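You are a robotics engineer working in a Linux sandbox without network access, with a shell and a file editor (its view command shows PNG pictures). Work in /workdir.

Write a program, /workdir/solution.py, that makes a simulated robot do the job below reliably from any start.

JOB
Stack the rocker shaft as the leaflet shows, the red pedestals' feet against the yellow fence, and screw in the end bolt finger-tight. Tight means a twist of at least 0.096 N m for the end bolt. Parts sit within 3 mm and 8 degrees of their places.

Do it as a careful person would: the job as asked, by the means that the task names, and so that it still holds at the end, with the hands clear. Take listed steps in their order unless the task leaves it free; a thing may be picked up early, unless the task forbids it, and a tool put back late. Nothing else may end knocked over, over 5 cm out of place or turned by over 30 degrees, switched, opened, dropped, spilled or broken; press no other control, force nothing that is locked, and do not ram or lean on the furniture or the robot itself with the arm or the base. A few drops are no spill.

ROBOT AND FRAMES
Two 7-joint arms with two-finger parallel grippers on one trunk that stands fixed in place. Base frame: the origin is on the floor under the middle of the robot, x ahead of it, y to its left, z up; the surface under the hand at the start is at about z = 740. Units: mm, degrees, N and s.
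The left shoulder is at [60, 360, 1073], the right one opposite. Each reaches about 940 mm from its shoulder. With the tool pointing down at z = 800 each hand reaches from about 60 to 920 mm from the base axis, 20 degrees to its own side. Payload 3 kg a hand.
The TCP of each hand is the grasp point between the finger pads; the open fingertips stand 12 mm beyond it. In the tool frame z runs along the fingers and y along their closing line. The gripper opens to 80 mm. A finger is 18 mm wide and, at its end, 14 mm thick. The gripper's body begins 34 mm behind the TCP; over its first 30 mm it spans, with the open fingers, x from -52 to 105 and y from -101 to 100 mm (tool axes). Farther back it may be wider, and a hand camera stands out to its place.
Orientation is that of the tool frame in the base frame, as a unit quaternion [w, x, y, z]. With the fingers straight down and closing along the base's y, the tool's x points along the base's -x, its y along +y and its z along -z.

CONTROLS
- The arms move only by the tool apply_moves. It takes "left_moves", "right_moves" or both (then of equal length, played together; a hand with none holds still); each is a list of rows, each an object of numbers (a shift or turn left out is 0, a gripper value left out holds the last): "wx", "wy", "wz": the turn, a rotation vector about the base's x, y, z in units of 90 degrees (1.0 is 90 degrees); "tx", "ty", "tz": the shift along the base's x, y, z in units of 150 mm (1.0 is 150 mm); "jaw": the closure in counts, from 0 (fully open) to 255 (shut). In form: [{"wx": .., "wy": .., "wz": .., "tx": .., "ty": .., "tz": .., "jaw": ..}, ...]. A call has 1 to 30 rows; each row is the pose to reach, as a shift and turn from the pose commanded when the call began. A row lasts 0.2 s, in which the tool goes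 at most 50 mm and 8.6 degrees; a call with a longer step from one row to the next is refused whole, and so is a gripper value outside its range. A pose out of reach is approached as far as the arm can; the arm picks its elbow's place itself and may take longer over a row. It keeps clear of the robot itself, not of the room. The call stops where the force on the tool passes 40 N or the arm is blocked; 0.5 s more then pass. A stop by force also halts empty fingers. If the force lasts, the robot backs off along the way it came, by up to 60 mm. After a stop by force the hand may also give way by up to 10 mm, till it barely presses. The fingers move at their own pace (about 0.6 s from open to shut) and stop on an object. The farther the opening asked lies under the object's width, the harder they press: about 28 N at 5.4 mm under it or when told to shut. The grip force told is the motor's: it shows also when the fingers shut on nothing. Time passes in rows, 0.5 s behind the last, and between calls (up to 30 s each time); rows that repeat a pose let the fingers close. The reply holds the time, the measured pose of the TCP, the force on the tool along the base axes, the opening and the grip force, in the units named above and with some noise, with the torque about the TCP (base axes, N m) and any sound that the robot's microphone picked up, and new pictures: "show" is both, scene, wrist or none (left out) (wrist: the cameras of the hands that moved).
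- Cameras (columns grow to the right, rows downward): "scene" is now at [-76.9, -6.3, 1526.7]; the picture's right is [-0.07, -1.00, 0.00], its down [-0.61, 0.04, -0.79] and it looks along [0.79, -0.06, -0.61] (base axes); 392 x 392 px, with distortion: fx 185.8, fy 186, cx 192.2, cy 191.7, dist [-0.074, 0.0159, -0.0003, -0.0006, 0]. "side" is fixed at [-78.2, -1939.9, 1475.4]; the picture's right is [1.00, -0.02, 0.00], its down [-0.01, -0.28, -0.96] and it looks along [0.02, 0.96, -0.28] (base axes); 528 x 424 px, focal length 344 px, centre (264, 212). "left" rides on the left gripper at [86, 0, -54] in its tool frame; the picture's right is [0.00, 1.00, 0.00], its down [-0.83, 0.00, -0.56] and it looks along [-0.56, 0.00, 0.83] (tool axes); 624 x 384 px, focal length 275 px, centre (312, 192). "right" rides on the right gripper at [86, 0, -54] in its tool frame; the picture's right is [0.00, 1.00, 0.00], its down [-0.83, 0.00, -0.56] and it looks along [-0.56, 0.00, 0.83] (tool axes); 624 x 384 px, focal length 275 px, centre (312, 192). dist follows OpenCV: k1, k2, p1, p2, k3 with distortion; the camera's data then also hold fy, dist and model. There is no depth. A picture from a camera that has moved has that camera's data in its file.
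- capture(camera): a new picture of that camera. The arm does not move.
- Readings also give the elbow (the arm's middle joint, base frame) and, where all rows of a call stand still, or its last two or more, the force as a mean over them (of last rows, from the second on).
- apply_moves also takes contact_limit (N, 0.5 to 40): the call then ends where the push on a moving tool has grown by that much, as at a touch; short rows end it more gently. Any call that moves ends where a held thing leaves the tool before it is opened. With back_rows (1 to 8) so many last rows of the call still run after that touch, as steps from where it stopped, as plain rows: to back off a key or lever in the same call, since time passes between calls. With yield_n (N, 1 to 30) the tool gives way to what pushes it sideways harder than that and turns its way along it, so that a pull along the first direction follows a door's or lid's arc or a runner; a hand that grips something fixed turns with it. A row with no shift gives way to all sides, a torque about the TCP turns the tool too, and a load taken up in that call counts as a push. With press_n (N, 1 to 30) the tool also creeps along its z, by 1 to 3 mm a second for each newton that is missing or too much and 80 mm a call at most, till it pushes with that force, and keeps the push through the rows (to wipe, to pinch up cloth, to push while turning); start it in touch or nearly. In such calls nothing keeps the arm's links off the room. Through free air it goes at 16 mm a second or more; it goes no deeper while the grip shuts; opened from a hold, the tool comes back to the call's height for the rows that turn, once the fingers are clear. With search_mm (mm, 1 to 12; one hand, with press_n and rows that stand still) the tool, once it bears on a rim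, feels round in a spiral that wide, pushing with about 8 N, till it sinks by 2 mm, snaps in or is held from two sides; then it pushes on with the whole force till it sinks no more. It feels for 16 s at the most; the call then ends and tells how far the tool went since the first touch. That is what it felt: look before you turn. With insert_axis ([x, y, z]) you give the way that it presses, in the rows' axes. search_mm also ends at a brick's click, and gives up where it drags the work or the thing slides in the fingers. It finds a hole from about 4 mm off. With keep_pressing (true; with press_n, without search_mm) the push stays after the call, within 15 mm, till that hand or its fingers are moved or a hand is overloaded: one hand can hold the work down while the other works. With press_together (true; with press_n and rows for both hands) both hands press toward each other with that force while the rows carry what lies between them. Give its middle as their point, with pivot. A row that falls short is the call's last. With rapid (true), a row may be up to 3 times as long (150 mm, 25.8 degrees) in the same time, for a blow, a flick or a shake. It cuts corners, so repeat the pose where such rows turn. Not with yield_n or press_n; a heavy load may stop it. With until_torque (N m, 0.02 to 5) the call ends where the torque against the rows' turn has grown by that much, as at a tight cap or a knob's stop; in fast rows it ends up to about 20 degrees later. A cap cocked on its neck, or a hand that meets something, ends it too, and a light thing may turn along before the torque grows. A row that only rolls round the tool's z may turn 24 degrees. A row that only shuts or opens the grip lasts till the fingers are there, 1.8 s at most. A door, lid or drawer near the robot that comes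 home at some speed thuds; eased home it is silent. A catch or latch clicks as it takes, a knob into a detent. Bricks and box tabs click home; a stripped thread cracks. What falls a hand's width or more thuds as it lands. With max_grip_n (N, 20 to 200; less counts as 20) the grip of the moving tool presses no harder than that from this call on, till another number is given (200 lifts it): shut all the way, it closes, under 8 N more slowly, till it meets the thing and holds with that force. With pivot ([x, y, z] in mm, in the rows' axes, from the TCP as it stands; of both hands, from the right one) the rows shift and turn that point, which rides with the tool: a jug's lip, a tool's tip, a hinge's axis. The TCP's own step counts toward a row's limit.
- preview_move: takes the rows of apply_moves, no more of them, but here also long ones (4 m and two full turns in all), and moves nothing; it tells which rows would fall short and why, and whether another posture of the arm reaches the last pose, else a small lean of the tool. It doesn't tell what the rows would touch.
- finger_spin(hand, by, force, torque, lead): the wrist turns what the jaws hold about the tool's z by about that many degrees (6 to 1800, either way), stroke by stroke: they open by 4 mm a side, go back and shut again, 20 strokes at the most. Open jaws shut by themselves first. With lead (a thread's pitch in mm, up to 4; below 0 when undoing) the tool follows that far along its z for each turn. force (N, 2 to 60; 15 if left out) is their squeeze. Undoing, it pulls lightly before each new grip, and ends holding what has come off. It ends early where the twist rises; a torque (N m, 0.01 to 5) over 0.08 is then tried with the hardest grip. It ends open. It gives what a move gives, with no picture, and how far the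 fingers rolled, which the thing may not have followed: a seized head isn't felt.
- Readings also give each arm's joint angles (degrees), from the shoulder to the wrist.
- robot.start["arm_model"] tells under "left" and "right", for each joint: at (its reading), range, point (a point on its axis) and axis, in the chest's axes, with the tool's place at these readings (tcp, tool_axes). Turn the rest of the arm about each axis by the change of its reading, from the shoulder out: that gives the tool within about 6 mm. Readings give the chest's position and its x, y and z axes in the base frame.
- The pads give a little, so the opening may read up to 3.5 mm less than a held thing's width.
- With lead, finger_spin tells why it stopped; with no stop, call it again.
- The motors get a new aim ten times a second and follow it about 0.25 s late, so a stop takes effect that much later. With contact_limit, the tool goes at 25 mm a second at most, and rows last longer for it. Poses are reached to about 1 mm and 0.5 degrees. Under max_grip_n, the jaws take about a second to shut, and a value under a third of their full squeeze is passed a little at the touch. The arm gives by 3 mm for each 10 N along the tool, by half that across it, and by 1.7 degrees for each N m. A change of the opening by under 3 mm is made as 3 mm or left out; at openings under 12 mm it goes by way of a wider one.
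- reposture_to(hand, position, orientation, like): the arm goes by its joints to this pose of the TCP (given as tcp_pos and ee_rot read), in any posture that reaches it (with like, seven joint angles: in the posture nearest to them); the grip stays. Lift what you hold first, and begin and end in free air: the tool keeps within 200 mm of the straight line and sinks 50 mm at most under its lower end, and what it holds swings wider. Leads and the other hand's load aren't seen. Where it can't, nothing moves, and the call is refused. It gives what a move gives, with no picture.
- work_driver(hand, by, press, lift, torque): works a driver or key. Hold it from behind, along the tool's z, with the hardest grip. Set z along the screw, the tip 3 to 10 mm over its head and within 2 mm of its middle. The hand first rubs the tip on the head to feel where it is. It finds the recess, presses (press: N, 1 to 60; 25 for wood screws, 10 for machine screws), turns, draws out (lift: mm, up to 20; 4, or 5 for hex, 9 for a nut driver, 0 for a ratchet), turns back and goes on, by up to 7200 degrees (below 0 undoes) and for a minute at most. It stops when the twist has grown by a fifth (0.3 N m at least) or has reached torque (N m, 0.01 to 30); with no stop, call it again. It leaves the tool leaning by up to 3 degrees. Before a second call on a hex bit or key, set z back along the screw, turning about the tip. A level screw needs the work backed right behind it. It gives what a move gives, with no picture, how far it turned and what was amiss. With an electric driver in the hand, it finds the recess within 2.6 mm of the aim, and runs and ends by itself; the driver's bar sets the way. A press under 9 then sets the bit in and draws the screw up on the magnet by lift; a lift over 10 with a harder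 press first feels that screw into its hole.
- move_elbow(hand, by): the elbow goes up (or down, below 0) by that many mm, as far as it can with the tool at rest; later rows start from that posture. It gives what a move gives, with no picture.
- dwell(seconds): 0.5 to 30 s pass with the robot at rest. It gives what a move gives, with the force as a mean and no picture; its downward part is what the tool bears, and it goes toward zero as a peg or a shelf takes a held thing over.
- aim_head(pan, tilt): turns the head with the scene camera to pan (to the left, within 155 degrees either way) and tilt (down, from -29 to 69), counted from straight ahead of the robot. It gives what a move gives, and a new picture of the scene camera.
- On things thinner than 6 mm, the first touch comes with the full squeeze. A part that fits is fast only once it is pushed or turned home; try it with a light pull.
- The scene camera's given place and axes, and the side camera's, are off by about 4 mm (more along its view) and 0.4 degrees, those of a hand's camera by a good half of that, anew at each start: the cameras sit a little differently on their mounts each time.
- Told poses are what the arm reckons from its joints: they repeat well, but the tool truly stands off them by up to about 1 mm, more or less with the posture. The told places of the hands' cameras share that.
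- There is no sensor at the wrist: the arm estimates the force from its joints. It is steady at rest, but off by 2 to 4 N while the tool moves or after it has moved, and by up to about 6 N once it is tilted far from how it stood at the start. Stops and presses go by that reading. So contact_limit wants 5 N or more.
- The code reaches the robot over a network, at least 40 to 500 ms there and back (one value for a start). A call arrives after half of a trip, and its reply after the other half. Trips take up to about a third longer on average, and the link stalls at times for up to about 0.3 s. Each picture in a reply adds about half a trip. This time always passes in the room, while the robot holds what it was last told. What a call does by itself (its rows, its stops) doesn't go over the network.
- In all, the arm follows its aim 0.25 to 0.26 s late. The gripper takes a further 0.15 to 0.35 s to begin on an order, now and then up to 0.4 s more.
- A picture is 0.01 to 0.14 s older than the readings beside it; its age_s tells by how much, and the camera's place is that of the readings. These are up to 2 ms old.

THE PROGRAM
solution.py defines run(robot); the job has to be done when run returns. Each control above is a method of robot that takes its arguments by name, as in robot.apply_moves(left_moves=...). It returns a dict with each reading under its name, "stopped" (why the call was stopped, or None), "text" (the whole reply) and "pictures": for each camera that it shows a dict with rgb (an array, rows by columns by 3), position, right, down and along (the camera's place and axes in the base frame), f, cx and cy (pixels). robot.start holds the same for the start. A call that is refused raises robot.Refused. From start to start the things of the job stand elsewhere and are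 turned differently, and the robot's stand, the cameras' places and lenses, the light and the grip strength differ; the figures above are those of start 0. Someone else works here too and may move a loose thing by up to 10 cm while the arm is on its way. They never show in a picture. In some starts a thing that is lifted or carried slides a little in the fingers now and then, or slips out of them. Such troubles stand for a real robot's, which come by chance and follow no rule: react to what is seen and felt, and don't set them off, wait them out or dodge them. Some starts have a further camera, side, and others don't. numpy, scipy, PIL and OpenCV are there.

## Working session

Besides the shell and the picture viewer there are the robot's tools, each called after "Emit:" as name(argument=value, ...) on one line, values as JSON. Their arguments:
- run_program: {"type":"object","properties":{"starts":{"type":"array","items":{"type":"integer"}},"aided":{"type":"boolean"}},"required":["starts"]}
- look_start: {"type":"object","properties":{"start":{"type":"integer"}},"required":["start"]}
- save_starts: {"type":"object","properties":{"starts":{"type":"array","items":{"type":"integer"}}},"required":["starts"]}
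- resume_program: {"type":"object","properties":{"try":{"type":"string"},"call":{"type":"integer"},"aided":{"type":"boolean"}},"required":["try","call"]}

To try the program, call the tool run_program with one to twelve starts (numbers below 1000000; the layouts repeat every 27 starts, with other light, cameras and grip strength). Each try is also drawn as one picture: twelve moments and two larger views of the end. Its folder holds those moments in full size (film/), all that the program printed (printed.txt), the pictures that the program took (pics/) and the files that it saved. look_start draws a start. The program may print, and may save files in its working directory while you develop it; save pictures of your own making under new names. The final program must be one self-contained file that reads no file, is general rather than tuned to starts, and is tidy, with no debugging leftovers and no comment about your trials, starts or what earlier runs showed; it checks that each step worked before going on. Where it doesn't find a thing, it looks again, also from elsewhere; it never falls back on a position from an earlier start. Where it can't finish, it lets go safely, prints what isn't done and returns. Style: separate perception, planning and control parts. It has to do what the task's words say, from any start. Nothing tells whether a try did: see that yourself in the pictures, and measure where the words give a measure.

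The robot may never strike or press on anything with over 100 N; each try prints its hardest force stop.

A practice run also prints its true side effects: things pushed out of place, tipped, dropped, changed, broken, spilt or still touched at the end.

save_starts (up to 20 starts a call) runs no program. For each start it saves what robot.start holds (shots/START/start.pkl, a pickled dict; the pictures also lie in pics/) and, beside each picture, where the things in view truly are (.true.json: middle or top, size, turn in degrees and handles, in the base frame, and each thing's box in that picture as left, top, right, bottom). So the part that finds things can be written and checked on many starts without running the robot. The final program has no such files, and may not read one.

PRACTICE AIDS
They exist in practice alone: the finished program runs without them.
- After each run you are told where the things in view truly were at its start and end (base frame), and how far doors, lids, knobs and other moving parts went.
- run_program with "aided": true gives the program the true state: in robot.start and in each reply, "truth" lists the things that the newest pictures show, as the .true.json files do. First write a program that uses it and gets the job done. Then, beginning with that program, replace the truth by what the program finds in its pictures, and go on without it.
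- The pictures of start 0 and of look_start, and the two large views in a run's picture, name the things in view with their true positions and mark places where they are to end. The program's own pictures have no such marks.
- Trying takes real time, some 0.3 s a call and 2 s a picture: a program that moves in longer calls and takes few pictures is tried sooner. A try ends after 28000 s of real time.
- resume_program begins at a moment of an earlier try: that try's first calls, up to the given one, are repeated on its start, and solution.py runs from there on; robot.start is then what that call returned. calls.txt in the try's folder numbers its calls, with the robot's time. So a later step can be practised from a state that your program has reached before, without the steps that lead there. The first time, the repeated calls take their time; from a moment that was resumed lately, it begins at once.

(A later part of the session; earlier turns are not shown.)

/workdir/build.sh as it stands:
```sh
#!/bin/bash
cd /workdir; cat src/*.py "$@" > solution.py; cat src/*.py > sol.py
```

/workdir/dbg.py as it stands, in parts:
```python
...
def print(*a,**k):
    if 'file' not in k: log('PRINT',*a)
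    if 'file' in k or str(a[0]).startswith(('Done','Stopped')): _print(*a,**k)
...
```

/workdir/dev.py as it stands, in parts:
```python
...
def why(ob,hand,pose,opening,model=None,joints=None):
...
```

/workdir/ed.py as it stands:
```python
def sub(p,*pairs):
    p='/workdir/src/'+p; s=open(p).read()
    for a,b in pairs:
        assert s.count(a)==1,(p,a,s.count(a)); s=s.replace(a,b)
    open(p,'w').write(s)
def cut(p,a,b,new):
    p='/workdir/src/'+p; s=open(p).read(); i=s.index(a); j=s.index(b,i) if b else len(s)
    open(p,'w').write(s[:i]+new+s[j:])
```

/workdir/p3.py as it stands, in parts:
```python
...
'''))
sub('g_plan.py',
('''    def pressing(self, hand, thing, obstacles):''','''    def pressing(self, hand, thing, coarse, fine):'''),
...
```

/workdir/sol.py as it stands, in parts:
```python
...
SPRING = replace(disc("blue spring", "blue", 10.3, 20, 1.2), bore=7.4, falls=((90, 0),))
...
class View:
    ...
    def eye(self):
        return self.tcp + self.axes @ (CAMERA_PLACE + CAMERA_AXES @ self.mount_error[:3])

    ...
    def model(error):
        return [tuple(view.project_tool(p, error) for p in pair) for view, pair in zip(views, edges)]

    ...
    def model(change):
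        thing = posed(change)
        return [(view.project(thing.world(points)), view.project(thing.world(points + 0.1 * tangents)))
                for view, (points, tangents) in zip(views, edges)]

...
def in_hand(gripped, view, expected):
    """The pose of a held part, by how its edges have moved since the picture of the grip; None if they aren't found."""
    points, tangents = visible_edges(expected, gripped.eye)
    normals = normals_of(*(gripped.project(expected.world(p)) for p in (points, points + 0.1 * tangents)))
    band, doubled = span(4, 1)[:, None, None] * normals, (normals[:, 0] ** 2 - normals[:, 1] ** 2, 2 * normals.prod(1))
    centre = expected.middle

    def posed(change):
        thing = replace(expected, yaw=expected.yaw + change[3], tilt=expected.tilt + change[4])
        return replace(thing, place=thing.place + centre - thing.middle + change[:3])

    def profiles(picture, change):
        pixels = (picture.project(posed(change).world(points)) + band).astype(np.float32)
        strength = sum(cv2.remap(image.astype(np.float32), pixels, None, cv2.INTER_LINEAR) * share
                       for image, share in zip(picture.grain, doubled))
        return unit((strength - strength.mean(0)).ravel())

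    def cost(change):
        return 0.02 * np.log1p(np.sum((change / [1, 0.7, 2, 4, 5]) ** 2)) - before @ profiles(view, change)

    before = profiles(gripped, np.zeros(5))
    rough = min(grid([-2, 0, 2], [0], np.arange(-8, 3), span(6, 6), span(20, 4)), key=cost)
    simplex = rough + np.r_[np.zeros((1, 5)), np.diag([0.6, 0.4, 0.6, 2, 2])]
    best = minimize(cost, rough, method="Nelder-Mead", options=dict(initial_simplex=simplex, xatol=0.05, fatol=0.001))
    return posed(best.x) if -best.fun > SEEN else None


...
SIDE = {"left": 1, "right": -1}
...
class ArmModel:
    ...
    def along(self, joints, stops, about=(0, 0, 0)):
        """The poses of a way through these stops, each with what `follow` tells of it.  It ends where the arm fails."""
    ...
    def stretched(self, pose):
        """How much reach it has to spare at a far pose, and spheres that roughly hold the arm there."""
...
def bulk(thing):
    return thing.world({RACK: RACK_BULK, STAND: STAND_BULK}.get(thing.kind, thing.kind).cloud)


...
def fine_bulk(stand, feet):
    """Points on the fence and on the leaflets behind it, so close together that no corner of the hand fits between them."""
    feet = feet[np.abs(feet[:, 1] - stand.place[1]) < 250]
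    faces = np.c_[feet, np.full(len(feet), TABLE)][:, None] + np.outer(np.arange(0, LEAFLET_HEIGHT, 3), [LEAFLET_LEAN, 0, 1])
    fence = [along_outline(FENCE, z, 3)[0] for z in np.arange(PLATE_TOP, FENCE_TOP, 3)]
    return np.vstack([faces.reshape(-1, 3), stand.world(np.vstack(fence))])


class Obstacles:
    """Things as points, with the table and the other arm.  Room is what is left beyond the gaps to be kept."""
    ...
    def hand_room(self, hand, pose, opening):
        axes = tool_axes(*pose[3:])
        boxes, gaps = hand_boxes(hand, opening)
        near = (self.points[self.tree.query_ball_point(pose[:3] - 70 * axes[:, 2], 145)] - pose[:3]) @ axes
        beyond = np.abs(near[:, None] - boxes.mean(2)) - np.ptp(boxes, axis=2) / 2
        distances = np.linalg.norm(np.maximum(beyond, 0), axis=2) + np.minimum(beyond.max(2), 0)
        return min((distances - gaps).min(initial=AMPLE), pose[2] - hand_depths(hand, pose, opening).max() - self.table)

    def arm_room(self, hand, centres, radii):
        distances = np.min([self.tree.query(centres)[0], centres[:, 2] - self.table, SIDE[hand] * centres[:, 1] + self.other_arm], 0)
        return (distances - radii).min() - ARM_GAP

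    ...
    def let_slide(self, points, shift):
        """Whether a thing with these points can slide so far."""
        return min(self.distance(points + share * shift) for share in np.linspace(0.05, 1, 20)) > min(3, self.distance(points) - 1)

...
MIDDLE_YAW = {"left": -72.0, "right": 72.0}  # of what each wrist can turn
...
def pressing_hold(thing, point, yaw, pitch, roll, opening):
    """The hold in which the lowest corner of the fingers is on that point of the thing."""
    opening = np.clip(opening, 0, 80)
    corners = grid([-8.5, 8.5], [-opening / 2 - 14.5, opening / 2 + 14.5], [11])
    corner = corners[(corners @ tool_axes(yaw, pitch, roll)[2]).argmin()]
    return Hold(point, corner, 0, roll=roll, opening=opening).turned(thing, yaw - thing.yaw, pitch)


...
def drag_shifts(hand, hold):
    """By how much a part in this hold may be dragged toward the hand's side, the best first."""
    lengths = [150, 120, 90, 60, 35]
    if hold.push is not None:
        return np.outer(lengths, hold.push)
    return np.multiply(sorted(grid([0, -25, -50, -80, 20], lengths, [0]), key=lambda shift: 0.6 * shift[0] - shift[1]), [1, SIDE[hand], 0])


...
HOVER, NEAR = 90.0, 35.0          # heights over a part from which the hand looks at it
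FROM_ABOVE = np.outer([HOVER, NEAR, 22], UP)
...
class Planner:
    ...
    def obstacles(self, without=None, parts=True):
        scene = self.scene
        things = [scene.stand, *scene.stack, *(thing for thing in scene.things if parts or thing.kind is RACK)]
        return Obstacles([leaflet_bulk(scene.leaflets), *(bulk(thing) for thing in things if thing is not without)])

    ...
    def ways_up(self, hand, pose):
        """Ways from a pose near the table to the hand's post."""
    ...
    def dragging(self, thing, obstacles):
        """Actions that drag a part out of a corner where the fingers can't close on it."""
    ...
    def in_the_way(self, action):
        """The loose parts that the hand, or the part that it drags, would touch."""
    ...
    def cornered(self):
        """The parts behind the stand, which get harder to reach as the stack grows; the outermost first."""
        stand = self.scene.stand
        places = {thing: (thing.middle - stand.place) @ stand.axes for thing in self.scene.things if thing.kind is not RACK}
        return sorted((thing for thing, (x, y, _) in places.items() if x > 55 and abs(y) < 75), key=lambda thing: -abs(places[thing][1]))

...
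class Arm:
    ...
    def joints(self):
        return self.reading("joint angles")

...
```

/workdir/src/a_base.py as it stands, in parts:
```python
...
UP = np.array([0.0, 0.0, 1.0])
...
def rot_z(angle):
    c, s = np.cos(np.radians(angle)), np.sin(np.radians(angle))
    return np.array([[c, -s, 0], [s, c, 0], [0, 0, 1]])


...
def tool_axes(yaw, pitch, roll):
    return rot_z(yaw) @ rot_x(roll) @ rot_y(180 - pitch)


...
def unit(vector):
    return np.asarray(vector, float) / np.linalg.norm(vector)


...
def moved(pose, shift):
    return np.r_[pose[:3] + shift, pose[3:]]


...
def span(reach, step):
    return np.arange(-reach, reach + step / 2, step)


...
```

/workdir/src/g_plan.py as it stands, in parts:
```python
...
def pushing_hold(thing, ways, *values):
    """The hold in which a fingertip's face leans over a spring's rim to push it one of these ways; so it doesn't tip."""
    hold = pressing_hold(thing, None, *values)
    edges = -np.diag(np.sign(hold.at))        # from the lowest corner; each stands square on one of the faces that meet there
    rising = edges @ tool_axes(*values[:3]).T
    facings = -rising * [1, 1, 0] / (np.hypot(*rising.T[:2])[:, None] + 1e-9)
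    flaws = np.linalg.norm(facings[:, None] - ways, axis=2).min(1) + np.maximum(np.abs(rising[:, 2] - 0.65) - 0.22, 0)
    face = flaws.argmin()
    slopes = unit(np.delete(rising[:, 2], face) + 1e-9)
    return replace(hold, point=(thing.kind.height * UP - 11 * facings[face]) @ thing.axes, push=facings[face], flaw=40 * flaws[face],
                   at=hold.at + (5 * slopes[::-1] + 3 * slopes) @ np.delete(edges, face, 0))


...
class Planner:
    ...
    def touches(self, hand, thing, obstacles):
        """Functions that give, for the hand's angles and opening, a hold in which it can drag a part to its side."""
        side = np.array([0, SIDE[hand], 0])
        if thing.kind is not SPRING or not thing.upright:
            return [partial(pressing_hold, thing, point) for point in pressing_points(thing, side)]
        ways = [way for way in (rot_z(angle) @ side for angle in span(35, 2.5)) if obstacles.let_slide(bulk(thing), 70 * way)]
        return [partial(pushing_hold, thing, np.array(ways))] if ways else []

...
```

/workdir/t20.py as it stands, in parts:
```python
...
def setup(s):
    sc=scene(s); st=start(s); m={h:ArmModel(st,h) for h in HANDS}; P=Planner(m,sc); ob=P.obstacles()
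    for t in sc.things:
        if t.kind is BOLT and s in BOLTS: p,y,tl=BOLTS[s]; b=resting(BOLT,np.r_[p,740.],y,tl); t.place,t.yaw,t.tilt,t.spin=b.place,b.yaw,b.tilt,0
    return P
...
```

```bash
cd /workdir; export OMP_NUM_THREADS=1; cat > t47.py <<'E'
from t20 import *
def diag(P,t):
    sc=P.scene; print('cornered',t.kind.name,t.place,(t.place-sc.stand.place).round())
    fixed=P.obstacles(t,parts=False); t0=time.time()
    A=list(islice(P.dragging(t,fixed),4)); print('time',time.time()-t0)
    fine=Obstacles([fixed.points,fine_bulk(sc.stand,sc.leaflets)])
    for room,h,hold in sorted(list(P.pressings.values())[-1],key=lambda e:-e[0])[:6]:
        pose=hold.pose(t,MIDDLE_YAW[h]); m=P.models[h]
        print(round(room,1),h,pose,round(hold.opening),hold.push,'flaw %.1f'%hold.flaw,'reach',round(m.stretched(pose)[0],1),why(fine,h,pose,hold.opening))
        least=min(room-2.5,0)
        shifts=[s for s in drag_shifts(h,hold) if fine.let_slide(bulk(t),s)]
        for entry in ([FROM_ABOVE]+[np.array([s+HOVER*UP,s+NEAR*UP,14*UP]) for s in shifts[:3]]) if not A else ():
          stops=[*(moved(pose,s) for s in entry),pose]; msgs=set()
          for way in list(P.ways_up(h,stops[0]))[:10]:
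            w=way[::-1]+stops; msg='ok'; j=P.joints[h]; n=0
            for x,r in m.along(j,w):
                if r is None or min(fine.arm_room(h,*r[1]),fine.hand_room(h,x,hold.opening))<least: msg=f'{x.round()} '+why(fine,h,x,hold.opening,m,j); break
                j=r[0]
            msgs.add(msg[:170])
          print('    entry',entry[0].round(),*sorted(msgs,key=lambda m:m!='ok')[:3],sep='\n         ')
    for a in A: print('  act',a.hand,a.pose,round(a.room,1),a.entry[0].round(),a.target.place-t.place,[(b.kind.name,b.place.round()) for b in P.in_the_way(a)])
if __name__=='__main__':
  s=int(sys.argv[1]); P=setup(s)
  for t in P.cornered():
    if t.kind.name.endswith(sys.argv[2]): diag(P,t)
E
(python t47.py 21 spring > /tmp/a.txt 2>&1 &  python t47.py 24 spring > /tmp/b.txt 2>&1; wait); head -70 /tmp/a.txt; head -70 /tmp/b.txt
```

```text
cornered blue spring [855. -81. 740.] [145.  19.   0.]
time 30.877254962921143
-4.1 right [848.48 -46.39 809.38 192.5  -14.31 -56.2 ] 80 [ 0.22 -0.98 -0.  ] flaw 0.0 reach -0.9  table body -4.1
    entry
         [ 0.  0. 90.]
         ok
         [848. -46. 809. 193. -14. -56.]  table body -4.1 arm0,2:-7 j[  -5.   94.   64.   34.   -8.   54. -189.]
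         [848. -46. 844. 193. -14. -56.]  arm0,2:-7 j[  -1.   80.   36.   43.   26.   53. -197.]
    entry
         [  32. -146.   90.]
         [ 881. -193. 1062.  193.  -14.  -56.]  UNREACH
         [ 719. -221. 1062.  193.  -13.  -50.]  UNREACH
         [ 881. -193.  899.  193.  -14.  -56.]  UNREACH
    entry
         [  26. -117.   90.]
         [ 738. -196. 1062.  193.  -14.  -56.]  UNREACH
         [ 858. -373. 1062.  193.  -14.  -56.]  UNREACH
         [ 874. -284. 1062.  193.  -14.  -56.]  UNREACH
    entry
         [ 19. -88.  90.]
         [848. -46. 823. 193. -14. -56.]  arm0,2:-7 j[  -7.   91.   60.   39.   -3.   53. -189.]
         [848. -46. 823. 193. -14. -56.]  arm0,2:-11 j[  -0.   84.   38.   38.   23.   54. -196.]
         [848. -46. 809. 193. -14. -56.]  table body -4.1 arm0,2:-7 j[  -5.   95.   64.   34.   -9.   54. -189.]
-5.9 right [869.2  -50.95 810.32 -27.5  -13.24  58.43] 80 [-0.46 -0.89 -0.  ] flaw 0.0 reach -1.9 cam:-3.9@[751. -91. 850.] table body -5.9
    entry
         [ 0.  0. 90.]
         [861. -89. 930. -27. -13.  58.] cam:-9.0@[ 751. -119.  967.] arm0,1:60 j[-8. 65. 35. 60. 36. 47.  1.]
         [ 729. -128. 1062.   97.  -26.   23.]  UNREACH
         [797. -79. 990. -27. -13.  58.] cam:-11.4@[ 704. -103. 1022.] arm0,8:27 j[-14.  47.  37.  84.  46.  41.  -4.]
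    entry
         [ -69. -133.   90.]
         [ 840. -108.  833.  -27.  -13.   58.] cam:-10.2@[ 742. -121.  877.] arm0,2:42 j[ -9.  69.  32.  65.  43.  43. -11.]
         [ 679. -145. 1062.   87.  -25.   26.]  UNREACH
         [ 701. -134. 1062.   97.  -26.   23.]  UNREACH
    entry
         [ -55. -106.   90.]
         [ 685. -134. 1062.   87.  -25.   26.]  UNREACH
         [ 659. -152. 1062.   66.  -23.   32.]  UNREACH
         [847. -94. 833. -27. -13.  58.] cam:-17.1@[ 750. -121.  874.] brk:1.7@[ 751. -119.  883.] arm0,2:29 j[ -2.  69.  23.  59.  51.  47. -11.]
    entry
         [-42. -80.  90.]
         [848. -91. 835. -27. -13.  58.] cam:-17.2@[ 751. -116.  877.] brk:1.7@[ 751. -119.  880.] arm0,2:26 j[-5. 71. 29. 59. 44. 45. -8.]
         [848. -91. 835. -27. -13.  58.] cam:-17.2@[ 751. -116.  877.] brk:1.7@[ 751. -119.  880.] arm0,2:26 j[ -3.  70.  25.  58.  49.  46. -10.]
         [ 702. -209. 1062.   87.  -25.   26.]  UNREACH
-6.4 right [886.   -32.13 788.46 145.   -58.09 -25.49] 80 [-0.57 -0.82 -0.  ] flaw 0.0 reach -0.9 F0:1.5@[906.  15. 809.] F1:-5.6@[907.  15. 812.] F2:1.5@[909.  28. 815.] body:-6.4@[751. -82. 808.] table body -0.1
    entry
         [ 0.  0. 90.]
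         [834. -13. 924. 145. -58. -25.] body:-9.0@[750. -81. 916.] arm0,0:27 j[  12.   58.   28.   69. -103.   54.  -42.]
         [ 829.  -55. 1039.  145.  -58.  -25.] body:-12.4@[ 741. -103. 1010.] arm0,8:56 j[  5.  44.  31.  79. -96.  53. -49.]
         [ 782.  -73. 1025.  145.  -58.  -25.] f0:-2.9@[ 751. -107. 1000.] f1:-6.4@[ 749. -113. 1010.] f2:-4.3@[ 741. -104. 1009.] body:-23.8@[ 704. -103. 1022.] arm0,8:37 j[  3. 
    entry
         [ -86. -123.   90.]
         [ 766. -164.  970.  145.  -58.  -25.] body:-23.3@[ 741. -121. 1010.] plug:-6.8@[ 708. -107.  975.] arm0,8:-5 j[  -6.   32.   30.  105. -109.   45.  -29.]
         [ 766. -164.  970.  145.  -58.  -25.] body:-23.3@[ 741. -121. 1010.] plug:-6.8@[ 708. -107.  975.] arm0,8:-5 j[ -19.   37.   46.  106. -115.   52.  -32.]
         [ 733. -174.  970.  145.  -58.  -25.] F1:-1.3@[ 750. -121.  994.] F2:-8.1@[ 742. -121. 1006.] body:-21.1@[ 710. -108. 1022.] arm0,8:29 j[-99. -57. 107. 119. -30.  -7. -58
    entry
         [-69. -98.  90.]
         [ 748. -105.  940.  145.  -58.  -25.] body:-20.4@[704. -98. 963.] brk:-4.1@[704. -98. 999.] arm0,8:13 j[-100.  -62.  113.  110.  -19.    1.  -63.]
         [ 737. -155.  989.  145.  -58.  -25.] F0:-0.4@[ 751. -119. 1003.] F1:-3.1@[ 751. -111. 1010.] F2:-1.0@[ 749. -105. 1010.] body:-17.5@[ 710. -108. 1022.] plug:-2.4@[ 704. 
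         [ 817. -184.  960.  145.  -58.  -25.] body:-11.5@[ 751. -121. 1010.] plug:-5.5@[ 750. -121.  964.] hdl:-13.3@[ 718. -100. 1022.] arm0,8:-15 j[  -4.   39.   25.   94. -109
    entry
         [-52. -74.  90.]
         [ 741. -136. 1007.  145.  -58.  -25.] body:-12.2@[ 708. -107. 1022.] plug:-10.2@[ 704.  -98. 1010.] arm0,8:26 j[ -23.   35.   55.  109. -111.   57.  -35.]
         [ 834. -173.  980.  145.  -58.  -25.] body:1.2@[ 751. -121. 1010.] plug:1.2@[ 751. -119.  976.] hdl:-7.2@[ 713. -107. 1022.] arm0,8:-18 j[  -2.   40.   24.   90. -105.   
         [ 784. -122. 1016.  145.  -58.  -25.] body:-5.6@[ 741. -115. 1010.] plug:-11.7@[ 741.  -81. 1010.] arm0,8:7 j[  -1.   32.   29.   98. -101.   47.  -38.]
-10.1 left [807.75 -97.79 771.29 100.34 -61.46   0.  ] 80 [-0.18  0.98 -0.  ] flaw 0.6 reach -4.1 f0:-3.6@[ 765. -105.  775.] f1:-6.1@[ 751. -101.  775.] f2:-7.8@[751. -91. 784.] body:-10.1@[742. -81. 805.] table plug -0.2
    entry
         [ 0.  0. 90.]
         [808. -98. 771. 100. -61.   0.] f0:-3.6@[ 765. -105.  775.] f1:-6.1@[ 751. -101.  775.] f2:-7.8@[751. -91. 784.] body:-10.1@[742. -81. 805.] table plug -0.2 UNREACH
         [ 673.  -38. 1062. -100.  -42.    0.]  UNREACH
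cornered blue spring [853.  -56.5 740. ] [94. -6.  0.]
time 40.217644929885864
-4.4 right [844.51 -21.76 809.09  15.    16.84  55.69] 80 [ 0.26 -0.97 -0.  ] flaw 0.0 reach -1.2 body:-4.2@[800. -56. 946.] cam:-4.4@[762. -57. 834.] brk:-0.8@[796. -70. 844.] table body -4.4
    entry
         [ 0.  0. 90.]
         ok
         [ 743.  -84. 1062.  119.  -15.   21.]  UNREACH
         [ 735.  -41. 1062.  128.  -18.   18.]  UNREACH
    entry
         [  39. -145.   90.]
         [ 865. -376. 1062.   15.   17.   56.]  UNREACH
         [ 883. -287. 1062.   15.   17.   56.]  UNREACH
         [ 733.  -99. 1062.  119.  -15.   21.]  UNREACH
    entry
         [  31. -116.   90.]
         [ 876. -138.  862.   15.   17.   56.]  UNREACH
         [ 876. -258. 1062.   15.   17.   56.]  UNREACH
         [ 755. -127. 1062.  119.  -15.   21.]  UNREACH
    entry
         [ 23. -87.  90.]
         ok
         [ 868. -109.  844.   15.   17.   56.]  UNREACH
         [ 745. -149. 1062.  119.  -15.   21.]  UNREACH
-4.5 right [806.44 -50.51 775.66 -86.01 -58.57  -5.55] 80 [-0.09 -1.   -0.  ] flaw 0.0 reach 0.1 F0:-4.5@[762. -57. 775.] F1:-3.9@[757. -57. 787.] body:-4.5@[791. -70. 814.] plug:-3.7@[ 820. -109.  750.] cam:-3.2@[800. -47. 868.]
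    entry
         [ 0.  0. 90.]
         ok
         [ 727.  -50. 1062.   87.  -43.   -2.]  UNREACH
         [755. -72. 944. -86. -59.  -6.] f0:-7.6@[800. -66. 937.] f1:1.0@[800. -69. 946.] arm0,8:57 j[-6. 48. 25. 79. 48. 61. 73.]
    entry
         [ -13. -149.   90.]
         ok
         [ 701. -116. 1062.   74.  -44.   -2.]  UNREACH
         [ 746. -213. 1062.   60.  -45.   -2.]  UNREACH
    entry
         [ -10. -120.   90.]
         ok
         [ 740. -183. 1062.   74.  -44.   -2.]  UNREACH
         [ 729. -146. 1062.   74.  -44.   -2.]  UNREACH
    entry
         [ -8. -90.  90.]
         ok
         [ 724.  -82. 1062.   87.  -43.   -2.]  UNREACH
         [ 703.  -94. 1062.   74.  -44.   -2.]  UNREACH
-4.6 right [850.56 -36.23 775.58  10.    14.42  35.06] 4 [ 0.17 -0.98 -0.  ] flaw 0.0 reach -0.2 body:-3.2@[800. -32. 904.] cam:-4.5@[757. -57. 799.] brk:-4.1@[794. -70. 823.] table body -4.6
    entry
         [ 0.  0. 90.]
         [851. -36. 829.  10.  14.  35.] body:-3.3@[800. -32. 958.] cam:-5.5@[762. -57. 857.] brk:-4.1@[796. -70. 877.] arm0,2:-10 j[ 6. 75. 27. 46. 11. 45. -3.]
         [851. -36. 798.  10.  14.  35.] body:-3.5@[800. -32. 928.] cam:-5.6@[757. -57. 822.] brk:-4.0@[799. -70. 846.] arm0,2:-7 j[ 5. 81. 32. 41.  4. 45. -2.]
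         [ 800.  -57. 1018.   10.   14.   35.] f0:-1.2@[ 800.  -48. 1010.] F0:-7.8@[ 800.  -63. 1009.] F1:-0.5@[ 792.  -70. 1010.] arm0,8:69 j[-6. 45. 34. 76. 12. 45.  2.]
    entry
         [  26. -148.   90.]
         [851. -36. 790.  10.  14.  35.] body:-3.3@[800. -32. 919.] cam:-3.2@[762. -57. 822.] brk:-4.2@[799. -70. 838.] arm0,2:-13 j[ 8. 81. 24. 39. 14. 46. -5.]
         [ 743. -120. 1062.  100.  -11.   17.]  UNREACH
         [851. -36. 790.  10.  14.  35.] body:-3.3@[800. -32. 919.] cam:-3.2@[762. -57. 822.] brk:-4.2@[799. -70. 838.] arm0,2:-10 j[ 7. 82. 29. 39.  9. 45. -4.]
    entry
         [  21. -118.   90.]
         [ 740. -107. 1062.  100.  -11.   17.]  UNREACH
         [851. -36. 790.  10.  14.  35.] body:-3.3@[800. -32. 919.] cam:-3.2@[762. -57. 822.] brk:-4.2@[799. -70. 838.] arm0,2:-13 j[ 8. 81. 25. 39. 14. 46. -5.]
         [851. -36. 790.  10.  14.  35.] body:-3.3@[800. -32. 919.] cam:-3.2@[762. -57. 822.] brk:-4.2@[799. -70. 838.] arm0,2:-10 j[ 6. 82. 29. 39.  8. 45. -4.]
    entry
         [ 16. -89.  90.]
         [851. -36. 790.  10.  14.  35.] body:-3.3@[800. -32. 919.] cam:-3.2@[762. -57. 822.] brk:-4.2@[799. -70. 838.] arm0,2:-9 j[ 6. 82. 30. 39.  7. 45. -3.]
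         [851. -36. 790.  10.  14.  35.] body:-3.3@[800. -32. 919.] cam:-3.2@[762. -57. 822.] brk:-4.2@[799. -70. 838.] arm0,2:-13 j[ 8. 81. 25. 39. 13. 45. -5.]
         [ 732.  -89. 1062.  110.  -14.   14.]  UNREACH
-5.6 right [868.05 -19.87 801.98 162.45  -1.03 -46.82] 71 [-0.3  -0.95 -0.  ] flaw 0.0 reach -1.7 body:-3.6@[ 819. -103.  750.] plug:-5.6@[800. -66. 844.]
    entry
         [ 0.  0. 90.]
         [868. -20. 824. 162.  -1. -47.] plug:-6.3@[800. -66. 865.] arm0,2:-9 j[   3.   84.   41.   38.    4.   40. -164.]
         [811. -44. 968. 162.  -1. -47.] f0:-7.7@[800. -69. 934.] f1:0.2@[791. -70. 937.] body:-20.0@[ 799.  -70. 1010.] plug:-9.2@[ 757.  -57. 1010.] arm0,8:21 j[ -10.   52.   41
```

```bash
cd /workdir; export OMP_NUM_THREADS=1; cat > t48.py <<'E'
from t20 import *
from scipy.optimize import differential_evolution
def push(thing,ways,m,*values):
    hold = pressing_hold(thing, None, *values)
    edges = -np.diag(np.sign(hold.at)); rising = edges @ tool_axes(*values[:3]).T
    facings = -rising * [1, 1, 0] / (np.hypot(*rising.T[:2])[:, None] + 1e-9)
    flaws = np.linalg.norm(facings[:, None] - ways, axis=2).min(1) + np.maximum(np.abs(rising[:, 2] - 0.65) - 0.22, 0)
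    face = flaws.argmin(); slopes = unit(np.delete(rising[:, 2], face) + 1e-9)
    return replace(hold, point=(20 * UP - m[2] * facings[face]) @ thing.axes, push=facings[face], flaw=40 * flaws[face],
                   at=hold.at + (m[0] * slopes[::-1] + m[1] * slopes) @ np.delete(edges, face, 0))
s=int(sys.argv[1]); P=setup(s); sc=P.scene; t=[t for t in P.cornered() if t.kind is SPRING][0]
fixed=P.obstacles(t,parts=False); fine=Obstacles([fixed.points,fine_bulk(sc.stand,sc.leaflets)]); h='right'; model=P.models[h]
ways=np.array([w for w in (rot_z(a)@[0,-1,0] for a in np.arange(-100,41,1.)) if fixed.let_slide(bulk(t),55*w)])
print(ways[[0,-1]])
for m in ((3.5,0.5,10),):
    def f(x,ob):
        hold=push(t,ways,m,*x); pose=hold.pose(t,72); reach,sp=model.stretched(pose)
        return hold.flaw-min(2*reach-2,ob.hand_room(h,pose,hold.opening) if reach>-40 else 0,ob.arm_room(h,*sp),12)
    rng=np.random.default_rng(0); N=12000
    X=np.c_[rng.uniform(-93,237,N),rng.uniform(-65,50,N),rng.uniform(-65,65,N),rng.choice([0,80],N)]
    v=np.array([f(x,fixed) for x in X]); tried=[]; res=[]
    for x in X[np.argsort(v)]:
        if len(tried)>=40: break
        if any(np.abs(x-o).max()<20 for o in tried): continue
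        tried.append(x)
        for k in (10,5):
            x=minimize(f,x,(fixed,),method='Nelder-Mead',options=dict(initial_simplex=x+np.r_[np.zeros((1,4)),np.eye(4)*k],maxfev=120)).x
        res.append((f(x,fixed),x))
    res.sort(key=lambda r:r[0]); shown=[]
    for c,x in res:
        if len(shown)<6 and not any(np.abs(x-o)[:3].max()<15 for o in shown):
            shown.append(x)
            for k in (4,2): x=minimize(f,x,(fine,),method='Nelder-Mead',options=dict(initial_simplex=x+np.r_[np.zeros((1,4)),np.eye(4)*k],maxfev=120)).x
            hold=push(t,ways,m,*x); pose=hold.pose(t,72)
            print(m,'%.1f'%-f(x,fine),pose.round(),round(hold.opening),hold.push[:2],'flaw %.1f reach %.1f'%(hold.flaw,model.stretched(pose)[0]),why(fine,h,pose,hold.opening))
E
(python t48.py 21 > /tmp/a.txt 2>&1 &  python t48.py 24 > /tmp/b.txt 2>&1; wait); cat /tmp/a.txt /tmp/b.txt
```

```text
[[-0.98  0.17  0.  ]
 [ 0.59 -0.81  0.  ]]
(3.5, 0.5, 10) 5.6 [ 845. -105.  803.  175.  -31.   40.] 80 [ 0.61 -0.79] flaw 1.1 reach 4.4 
(3.5, 0.5, 10) -1.9 [846. -56. 804. 222. -40. -44.] 80 [-0.98 -0.21] flaw 0.0 reach 10.3 body:-1.9@[ 912. -134.  761.] hdl:0.3@[ 751. -119.  919.] table body -1.9
(3.5, 0.5, 10) -2.1 [847. -49. 811. 198. -18. -55.] 80 [ 0.31 -0.95] flaw 0.0 reach 0.1  table body -2.1
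(3.5, 0.5, 10) -3.0 [856. -51. 812. 184. -11. -58.] 80 [ 0.07 -1.  ] flaw 0.0 reach 3.9 cam:-3.0@[ 955. -111.  839.] table body -3.0
(3.5, 0.5, 10) -4.1 [888. -45. 800. 134. -57. -36.] 80 [-0.72 -0.69] flaw 0.0 reach -1.1 body:-4.1@[750. -81. 799.] table body -4.1
(3.5, 0.5, 10) -4.0 [839. -56. 802.  52.  41.  40.] 80 [-0.92 -0.39] flaw 0.0 reach 1.4 body:-4.0@[ 917. -129.  770.] cam:-4.0@[ 751. -119.  787.] table body 1.7
[[-0.36 -0.93  0.  ]
 [ 0.64 -0.77  0.  ]]
(3.5, 0.5, 10) -2.4 [864. -29. 812. 167.  -0. -59.] 80 [-0.22 -0.97] flaw 0.0 reach -0.0 body:-0.8@[ 820. -111.  750.] plug:-2.4@[800. -69. 862.] table body -1.4
(3.5, 0.5, 10) -2.7 [853. -40. 777.   9.  15.  35.] 0 [ 0.16 -0.99] flaw 0.0 reach 1.3 body:-1.9@[800. -32. 910.] cam:-2.7@[757. -57. 799.] brk:-1.3@[791. -70. 823.] table body -2.7
(3.5, 0.5, 10) -3.1 [806. -53. 778. -88. -59.  -7.] 80 [-0.16 -0.99] flaw 0.0 reach 3.9 F0:-3.1@[753. -53. 775.] F1:-1.3@[757. -57. 787.] body:-3.1@[791. -70. 817.] plug:-2.7@[ 820. -111.  750.] cam:-1.8@[800. -50. 868.]
(3.5, 0.5, 10) -2.9 [847. -25. 808.  14.  17.  54.] 74 [ 0.24 -0.97] flaw 0.0 reach -0.5 body:-2.9@[800. -53. 946.] cam:-2.9@[762. -57. 834.] brk:0.5@[796. -70. 844.] table body -2.9
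(3.5, 0.5, 10) -5.2 [851. -45. 776. 112.  36. -27.] 1 [ 0.64 -0.77] flaw 0.0 reach -1.3 body:-5.2@[ 773. -111.  750.] plug:-4.5@[800. -69. 850.] table body -0.6
(3.5, 0.5, 10) -6.6 [860. -48. 778. -83. -49.  23.] 13 [ 0.52 -0.86] flaw 0.0 reach -2.3 body:-6.6@[799. -70. 793.] cam:-6.6@[800. -44. 889.] brk:1.7@[800. -69. 892.] table body -0.5
```

```bash
cd /workdir; export OMP_NUM_THREADS=1; cat > /tmp/e2.py <<'E'
import sys; sys.path.insert(0,'/workdir')
from ed import *
sub('g_plan.py',("UP - 11 * facings[face])","UP - 10 * facings[face])"),("(5 * slopes[::-1] + 3 * slopes)","(3.5 * slopes[::-1] + 0.5 * slopes)"),
("""        ways = [way for way in (rot_z(angle) @ side for angle in span(35, 2.5)) if obstacles.let_slide(bulk(thing), 70 * way)]
""","""        ways = [rot_z(angle * SIDE[hand]) @ side for angle in np.arange(-20, 100, 2)]
        ways = [way for way in ways if obstacles.let_slide(bulk(thing), 60 * way)]
"""))
E
python /tmp/e2.py; ./build.sh dbg.py; (python t47.py 21 spring > /tmp/a.txt 2>&1; python t47.py 12 banjo > /tmp/c.txt 2>&1) &  python t47.py 24 spring > /tmp/b.txt 2>&1; wait; for f in a b c; do head -40 /tmp/$f.txt | cut -c1-200; done
```

```text
cornered blue spring [855. -81. 740.] [145.  19.   0.]
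time 46.01830720901489
1.9 right [ 855.41 -109.42  796.65  161.59  -43.24   35.12] 71 [-0.98 -0.17 -0.  ] flaw 0.0 reach 1.9 body:1.9@[ 751. -119.  904.] table body 1.9
    entry
         [ 0.  0. 90.]
         [ 805. -125. 1018.  162.  -43.   35.] plug:-8.0@[ 749.  -97. 1010.] arm0,8:35 j[   7.   46.   32.   73.  -80.   77. -117.]
         [808. -54. 950. 162. -43.  35.] body:-9.0@[ 751.  -81. 1010.] arm0,8:52 j[  15.   61.   33.   58.  -84.   81. -116.]
         [ 855. -163.  965.  162.  -43.   35.]  arm0,8:-4 j[   6.   56.   30.   63.  -84.   73. -120.]
    entry
         [-59. -10.  90.]
         [ 738. -139. 1040.  162.  -43.   35.] F0:-5.9@[ 751. -111. 1010.] F1:-2.9@[ 741.  -95. 1010.] F2:-1.3@[ 741.  -83. 1010.] body:0.7@[ 710.  -93. 1022.] arm0,8:50 j[  -0.  
         [ 738. -139. 1040.  162.  -43.   35.] F0:-5.9@[ 751. -111. 1010.] F1:-2.9@[ 741.  -95. 1010.] F2:-1.3@[ 741.  -83. 1010.] body:0.7@[ 710.  -93. 1022.] arm0,8:50 j[  -5.  
         [737. -50. 966. 162. -43.  35.] f0:-1.1@[741. -87. 987.] f1:1.4@[713. -94. 998.] arm0,8:74 j[   9.   48.   39.   80.  -84.   84. -107.]
    entry
         [-34.  -6.  90.]
         [ 763. -134. 1040.  162.  -43.   35.] plug:-2.1@[ 705. -106. 1022.] arm0,8:47 j[   2.   37.   35.   86.  -78.   76. -114.]
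         [ 702. -154. 1043.  162.  -43.   35.] F1:-4.9@[ 716. -106. 1022.] F2:-7.5@[ 703. -100. 1022.] arm0,8:64 j[ -11.   29.   48.  102.  -80.   77. -108.]
         [ 821. -196. 1004.  162.  -43.   35.] hdl:-5.4@[ 751.  -81. 1010.] arm0,8:15 j[   0.   43.   30.   79.  -81.   70. -117.]
1.5 right [ 858.38 -110.    802.08  166.92  -41.01   39.75] 80 [-0.96 -0.28 -0.  ] flaw 0.0 reach 1.7  table body 1.5
    entry
         [ 0.  0. 90.]
         [ 808. -126. 1020.  167.  -41.   40.] plug:-5.4@[ 751. -101. 1009.] arm0,8:35 j[   5.   47.   36.   73.  -84.   78. -123.]
         [ 740. -147. 1043.  167.  -41.   40.] F0:-8.0@[ 751. -115. 1010.] F1:-6.0@[ 741. -103. 1010.] F2:-2.4@[ 741.  -91. 1010.] body:-4.8@[ 713.  -94. 1022.] arm0,8:49 j[  -6. 
         [834. -82. 923. 167. -41.  40.] body:-1.4@[ 751.  -81. 1010.] arm0,8:25 j[  15.   64.   29.   54.  -85.   77. -123.]
    entry
         [-58. -17.  90.]
         [ 801. -220. 1024.  167.  -41.   40.] body:-8.6@[ 751.  -91. 1010.] hdl:-0.5@[ 718. -100. 1022.] arm0,8:32 j[  -8.   38.   36.   88.  -84.   70. -121.]
         [ 697. -159. 1024.  167.  -41.   40.] F1:-2.8@[ 708. -107.  999.] F2:-3.9@[704. -98. 999.] body:-4.2@[ 705.  -95. 1022.] arm0,8:52 j[  -6.   26.   40.  105.  -79.   73. -
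         [ 801. -127. 1013.  167.  -41.   40.] plug:-10.2@[ 741. -103. 1010.] arm0,8:28 j[   6.   45.   32.   76.  -81.   76. -122.]
    entry
         [-34. -10.  90.]
         [ 706. -157. 1043.  167.  -41.   40.] F1:-3.4@[ 708. -107. 1010.] F2:-9.6@[ 704.  -98. 1022.] arm0,8:62 j[ -11.   29.   48.  102.  -81.   77. -114.]
         [ 825. -213. 1024.  167.  -41.   40.] hdl:-3.0@[ 751.  -91. 1010.] arm0,8:35 j[  -4.   42.   34.   80.  -84.   70. -124.]
         [ 825. -120. 1013.  167.  -41.   40.] plug:-2.1@[ 751.  -83. 1010.] arm0,8:32 j[   9.   50.   30.   67.  -81.   77. -125.]
-1.9 right [845.72 -56.32 804.25 222.63 -40.59 -43.72] 80 [-0.98 -0.21 -0.  ] flaw 0.0 reach 12.0 body:-1.5@[ 912. -134.  761.] hdl:-1.5@[ 751. -119.  916.] table body -1.9
    entry
         [ 0.  0. 90.]
         [805. -72. 999. 223. -41. -44.] plug:-7.6@[ 751. -111. 1010.] arm0,8:35 j[ -32.   75.   74.   79.  -20.   41. -191.]
         [ 730. -101. 1043.  223.  -41.  -44.] f0:-6.2@[ 750. -121. 1006.] arm0,8:79 j[ -47.   65.   79.  102.  -15.   34. -190.]
         [ 536. -203. 1062.  217.   -5.    0.]  UNREACH
cornered blue spring [853.  -56.5 740. ] [94. -6.  0.]
time 52.053539514541626
-2.5 right [852.14 -37.86 779.23  10.    14.66  35.91] 7 [ 0.17 -0.98 -0.  ] flaw 0.0 reach 0.0 body:-2.5@[800. -32. 913.] cam:-2.0@[762. -57. 810.] brk:-2.0@[796. -70. 826.] table body -2.5
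    entry
         [ 0.  0. 90.]
         [ 744.  -46. 1062.  120.  -17.   13.]  UNREACH
         [ 727.  -56. 1062.  110.  -14.   15.]  UNREACH
         [852. -38. 833.  10.  15.  36.] body:-2.4@[800. -32. 964.] cam:-5.0@[757. -57. 858.] brk:-2.1@[799. -70. 880.] arm0,2:-9 j[ 5. 75. 27. 46. 12. 45. -4.]
    entry
         [  26. -148.   90.]
         [852. -38. 793.  10.  15.  36.] body:-2.4@[800. -32. 925.] cam:-3.3@[762. -57. 822.] brk:-2.1@[799. -70. 841.] arm0,2:-13 j[ 9. 81. 22. 39. 18. 46. -7.]
         [852. -38. 793.  10.  15.  36.] body:-2.4@[800. -32. 925.] cam:-3.3@[762. -57. 822.] brk:-2.1@[799. -70. 841.] arm0,2:-9 j[ 6. 82. 29. 39. 10. 45. -4.]
         [852. -38. 793.  10.  15.  36.] body:-2.4@[800. -32. 925.] cam:-3.3@[762. -57. 822.] brk:-2.1@[799. -70. 841.] arm0,2:-9 j[ 6. 82. 29. 39.  9. 45. -4.]
    entry
         [  21. -118.   90.]
         [852. -38. 793.  10.  15.  36.] body:-2.4@[800. -32. 925.] cam:-3.3@[762. -57. 822.] brk:-2.1@[799. -70. 841.] arm0,2:-11 j[ 8. 81. 25. 39. 15. 46. -6.]
         [852. -38. 793.  10.  15.  36.] body:-2.4@[800. -32. 925.] cam:-3.3@[762. -57. 822.] brk:-2.1@[799. -70. 841.] arm0,2:-8 j[ 6. 82. 30. 40.  9. 45. -4.]
         [ 755. -171. 1062.  100.  -11.   17.]  UNREACH
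    entry
         [ 16. -89.  90.]
         [ 760. -131. 1062.  110.  -14.   15.]  UNREACH
         [ 753. -157. 1062.  100.  -11.   17.]  UNREACH
         [ 732.  -90. 1062.  110.  -14.   15.]  UNREACH
-2.7 right [865.43 -26.94 811.09 166.16  -0.   -56.1 ] 80 [-0.24 -0.97 -0.  ] flaw 0.1 reach -0.4 body:-1.7@[ 820. -111.  750.] plug:-2.7@[800. -69. 865.] table body 1.4
    entry
         [ 0.  0. 90.]
         ok
         [ 809.  -50. 1042.  166.   -0.  -56.] f0:-6.3@[ 800.  -69. 1000.] arm0,8:77 j[ -28.   66.   70.   80.  -13.   35. -152.]
         [ 809.  -50. 1042.  166.   -0.  -56.] f0:-6.3@[ 800.  -69. 1000.] arm0,8:77 j[ -18.   51.   50.   80.   22.   37. -171.]
    entry
         [ -36. -146.   90.]
         ok
    entry
         [ -29. -117.   90.]
         ok
    entry
         [-22. -87.  90.]
         ok
-2.8 right [852.6  -40.46 776.96  10.    14.66  34.82] 0 [ 0.17 -0.98 -0.  ] flaw 0.0 reach -0.0 body:-2.6@[800. -32. 910.] cam:-1.6@[757. -57. 799.] brk:-0.2@[799. -70. 826.] table body -2.8
    entry
cornered brass banjo [863.5 -14.5 740. ] [203. -13.   0.]
time 42.54697513580322
3.8 right [802.25 -25.89 763.18 -83.05 -33.91  -0.01] 80 None flaw 0.0 reach 2.9 
    entry
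         [ 0.  0. 90.]
         ok
         [ 670.  -11. 1062.   78.  -34.   -0.]  UNREACH
         [ 689.  -74. 1062.   63.  -34.   -0.]  UNREACH
    entry
         [ -80. -150.   90.]
         [768. -90. 786. -83. -34.  -0.] body:-5.3@[ 872. -116.  806.] arm0,2:55 j[ 4. 61. 17. 72. 26. 48. 77.]
         [768. -90. 786. -83. -34.  -0.] body:-5.3@[ 872. -116.  806.] arm0,2:56 j[ 2. 61. 20. 73. 23. 47. 78.]
         [768. -90. 786. -83. -34.  -0.] body:-5.3@[ 872. -116.  806.] arm0,2:57 j[ 1. 61. 20. 73. 22. 47. 79.]
    entry
         [ -80. -120.   90.]
         [762. -86. 788. -83. -34.  -0.] body:-1.1@[ 871. -111.  803.] arm0,2:56 j[-2. 61. 25. 75. 17. 45. 81.]
         [762. -86. 788. -83. -34.  -0.] body:-1.1@[ 871. -111.  803.] arm0,2:51 j[ 3. 60. 18. 74. 25. 47. 77.]
         [762. -86. 788. -83. -34.  -0.] body:-1.1@[ 871. -111.  803.] arm0,2:57 j[-3. 62. 27. 75. 14. 45. 82.]
    entry
         [-80. -90.  90.]
         [ 654.  -58. 1062.   48.  -34.   -0.]  UNREACH
         [ 669. -145. 1062.   19.  -34.   -0.]  UNREACH
         [786. -44. 781. -83. -34.  -0.] body:-2.1@[ 897. -102.  845.] arm0,2:21 j[ 4. 70. 24. 59. 14. 50. 86.]
-1.4 right [859.04   8.06 797.86 -22.06  -1.47  49.15] 80 None flaw 0.0 reach 0.3 body:1.9@[ 845. -102.  752.] table body -1.4
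    entry
         [ 0.  0. 90.]
         [859.   8. 833. -22.  -1.  49.]  arm0,2:-5 j[ 4. 81. 40. 44.  9. 34. 18.]
         [ 647.  -22. 1062.   95.  -20.   21.]  UNREACH
         [ 686.    2. 1062.  105.  -22.   18.]  UNREACH
    entry
         [ -80. -150.   90.]
         [859.   8. 812. -22.  -1.  49.]  arm0,2:-6 j[13. 82. 20. 37. 35. 38.  9.]
         [859.   8. 812. -22.  -1.  49.]  arm0,2:-6 j[13. 82. 21. 37. 34. 38. 10.]
         [ 667.  -60. 1062.   95.  -20.   21.]  UNREACH
    entry
         [ -80. -120.   90.]
         [859.   8. 812. -22.  -1.  49.]  arm0,2:-6 j[13. 82. 21. 37. 34. 38.  9.]
         [ 677. -110. 1062.   84.  -19.   23.]  UNREACH
         [859.   8. 812. -22.  -1.  49.]  arm0,2:-6 j[10. 83. 28. 38. 25. 37. 12.]
    entry
```

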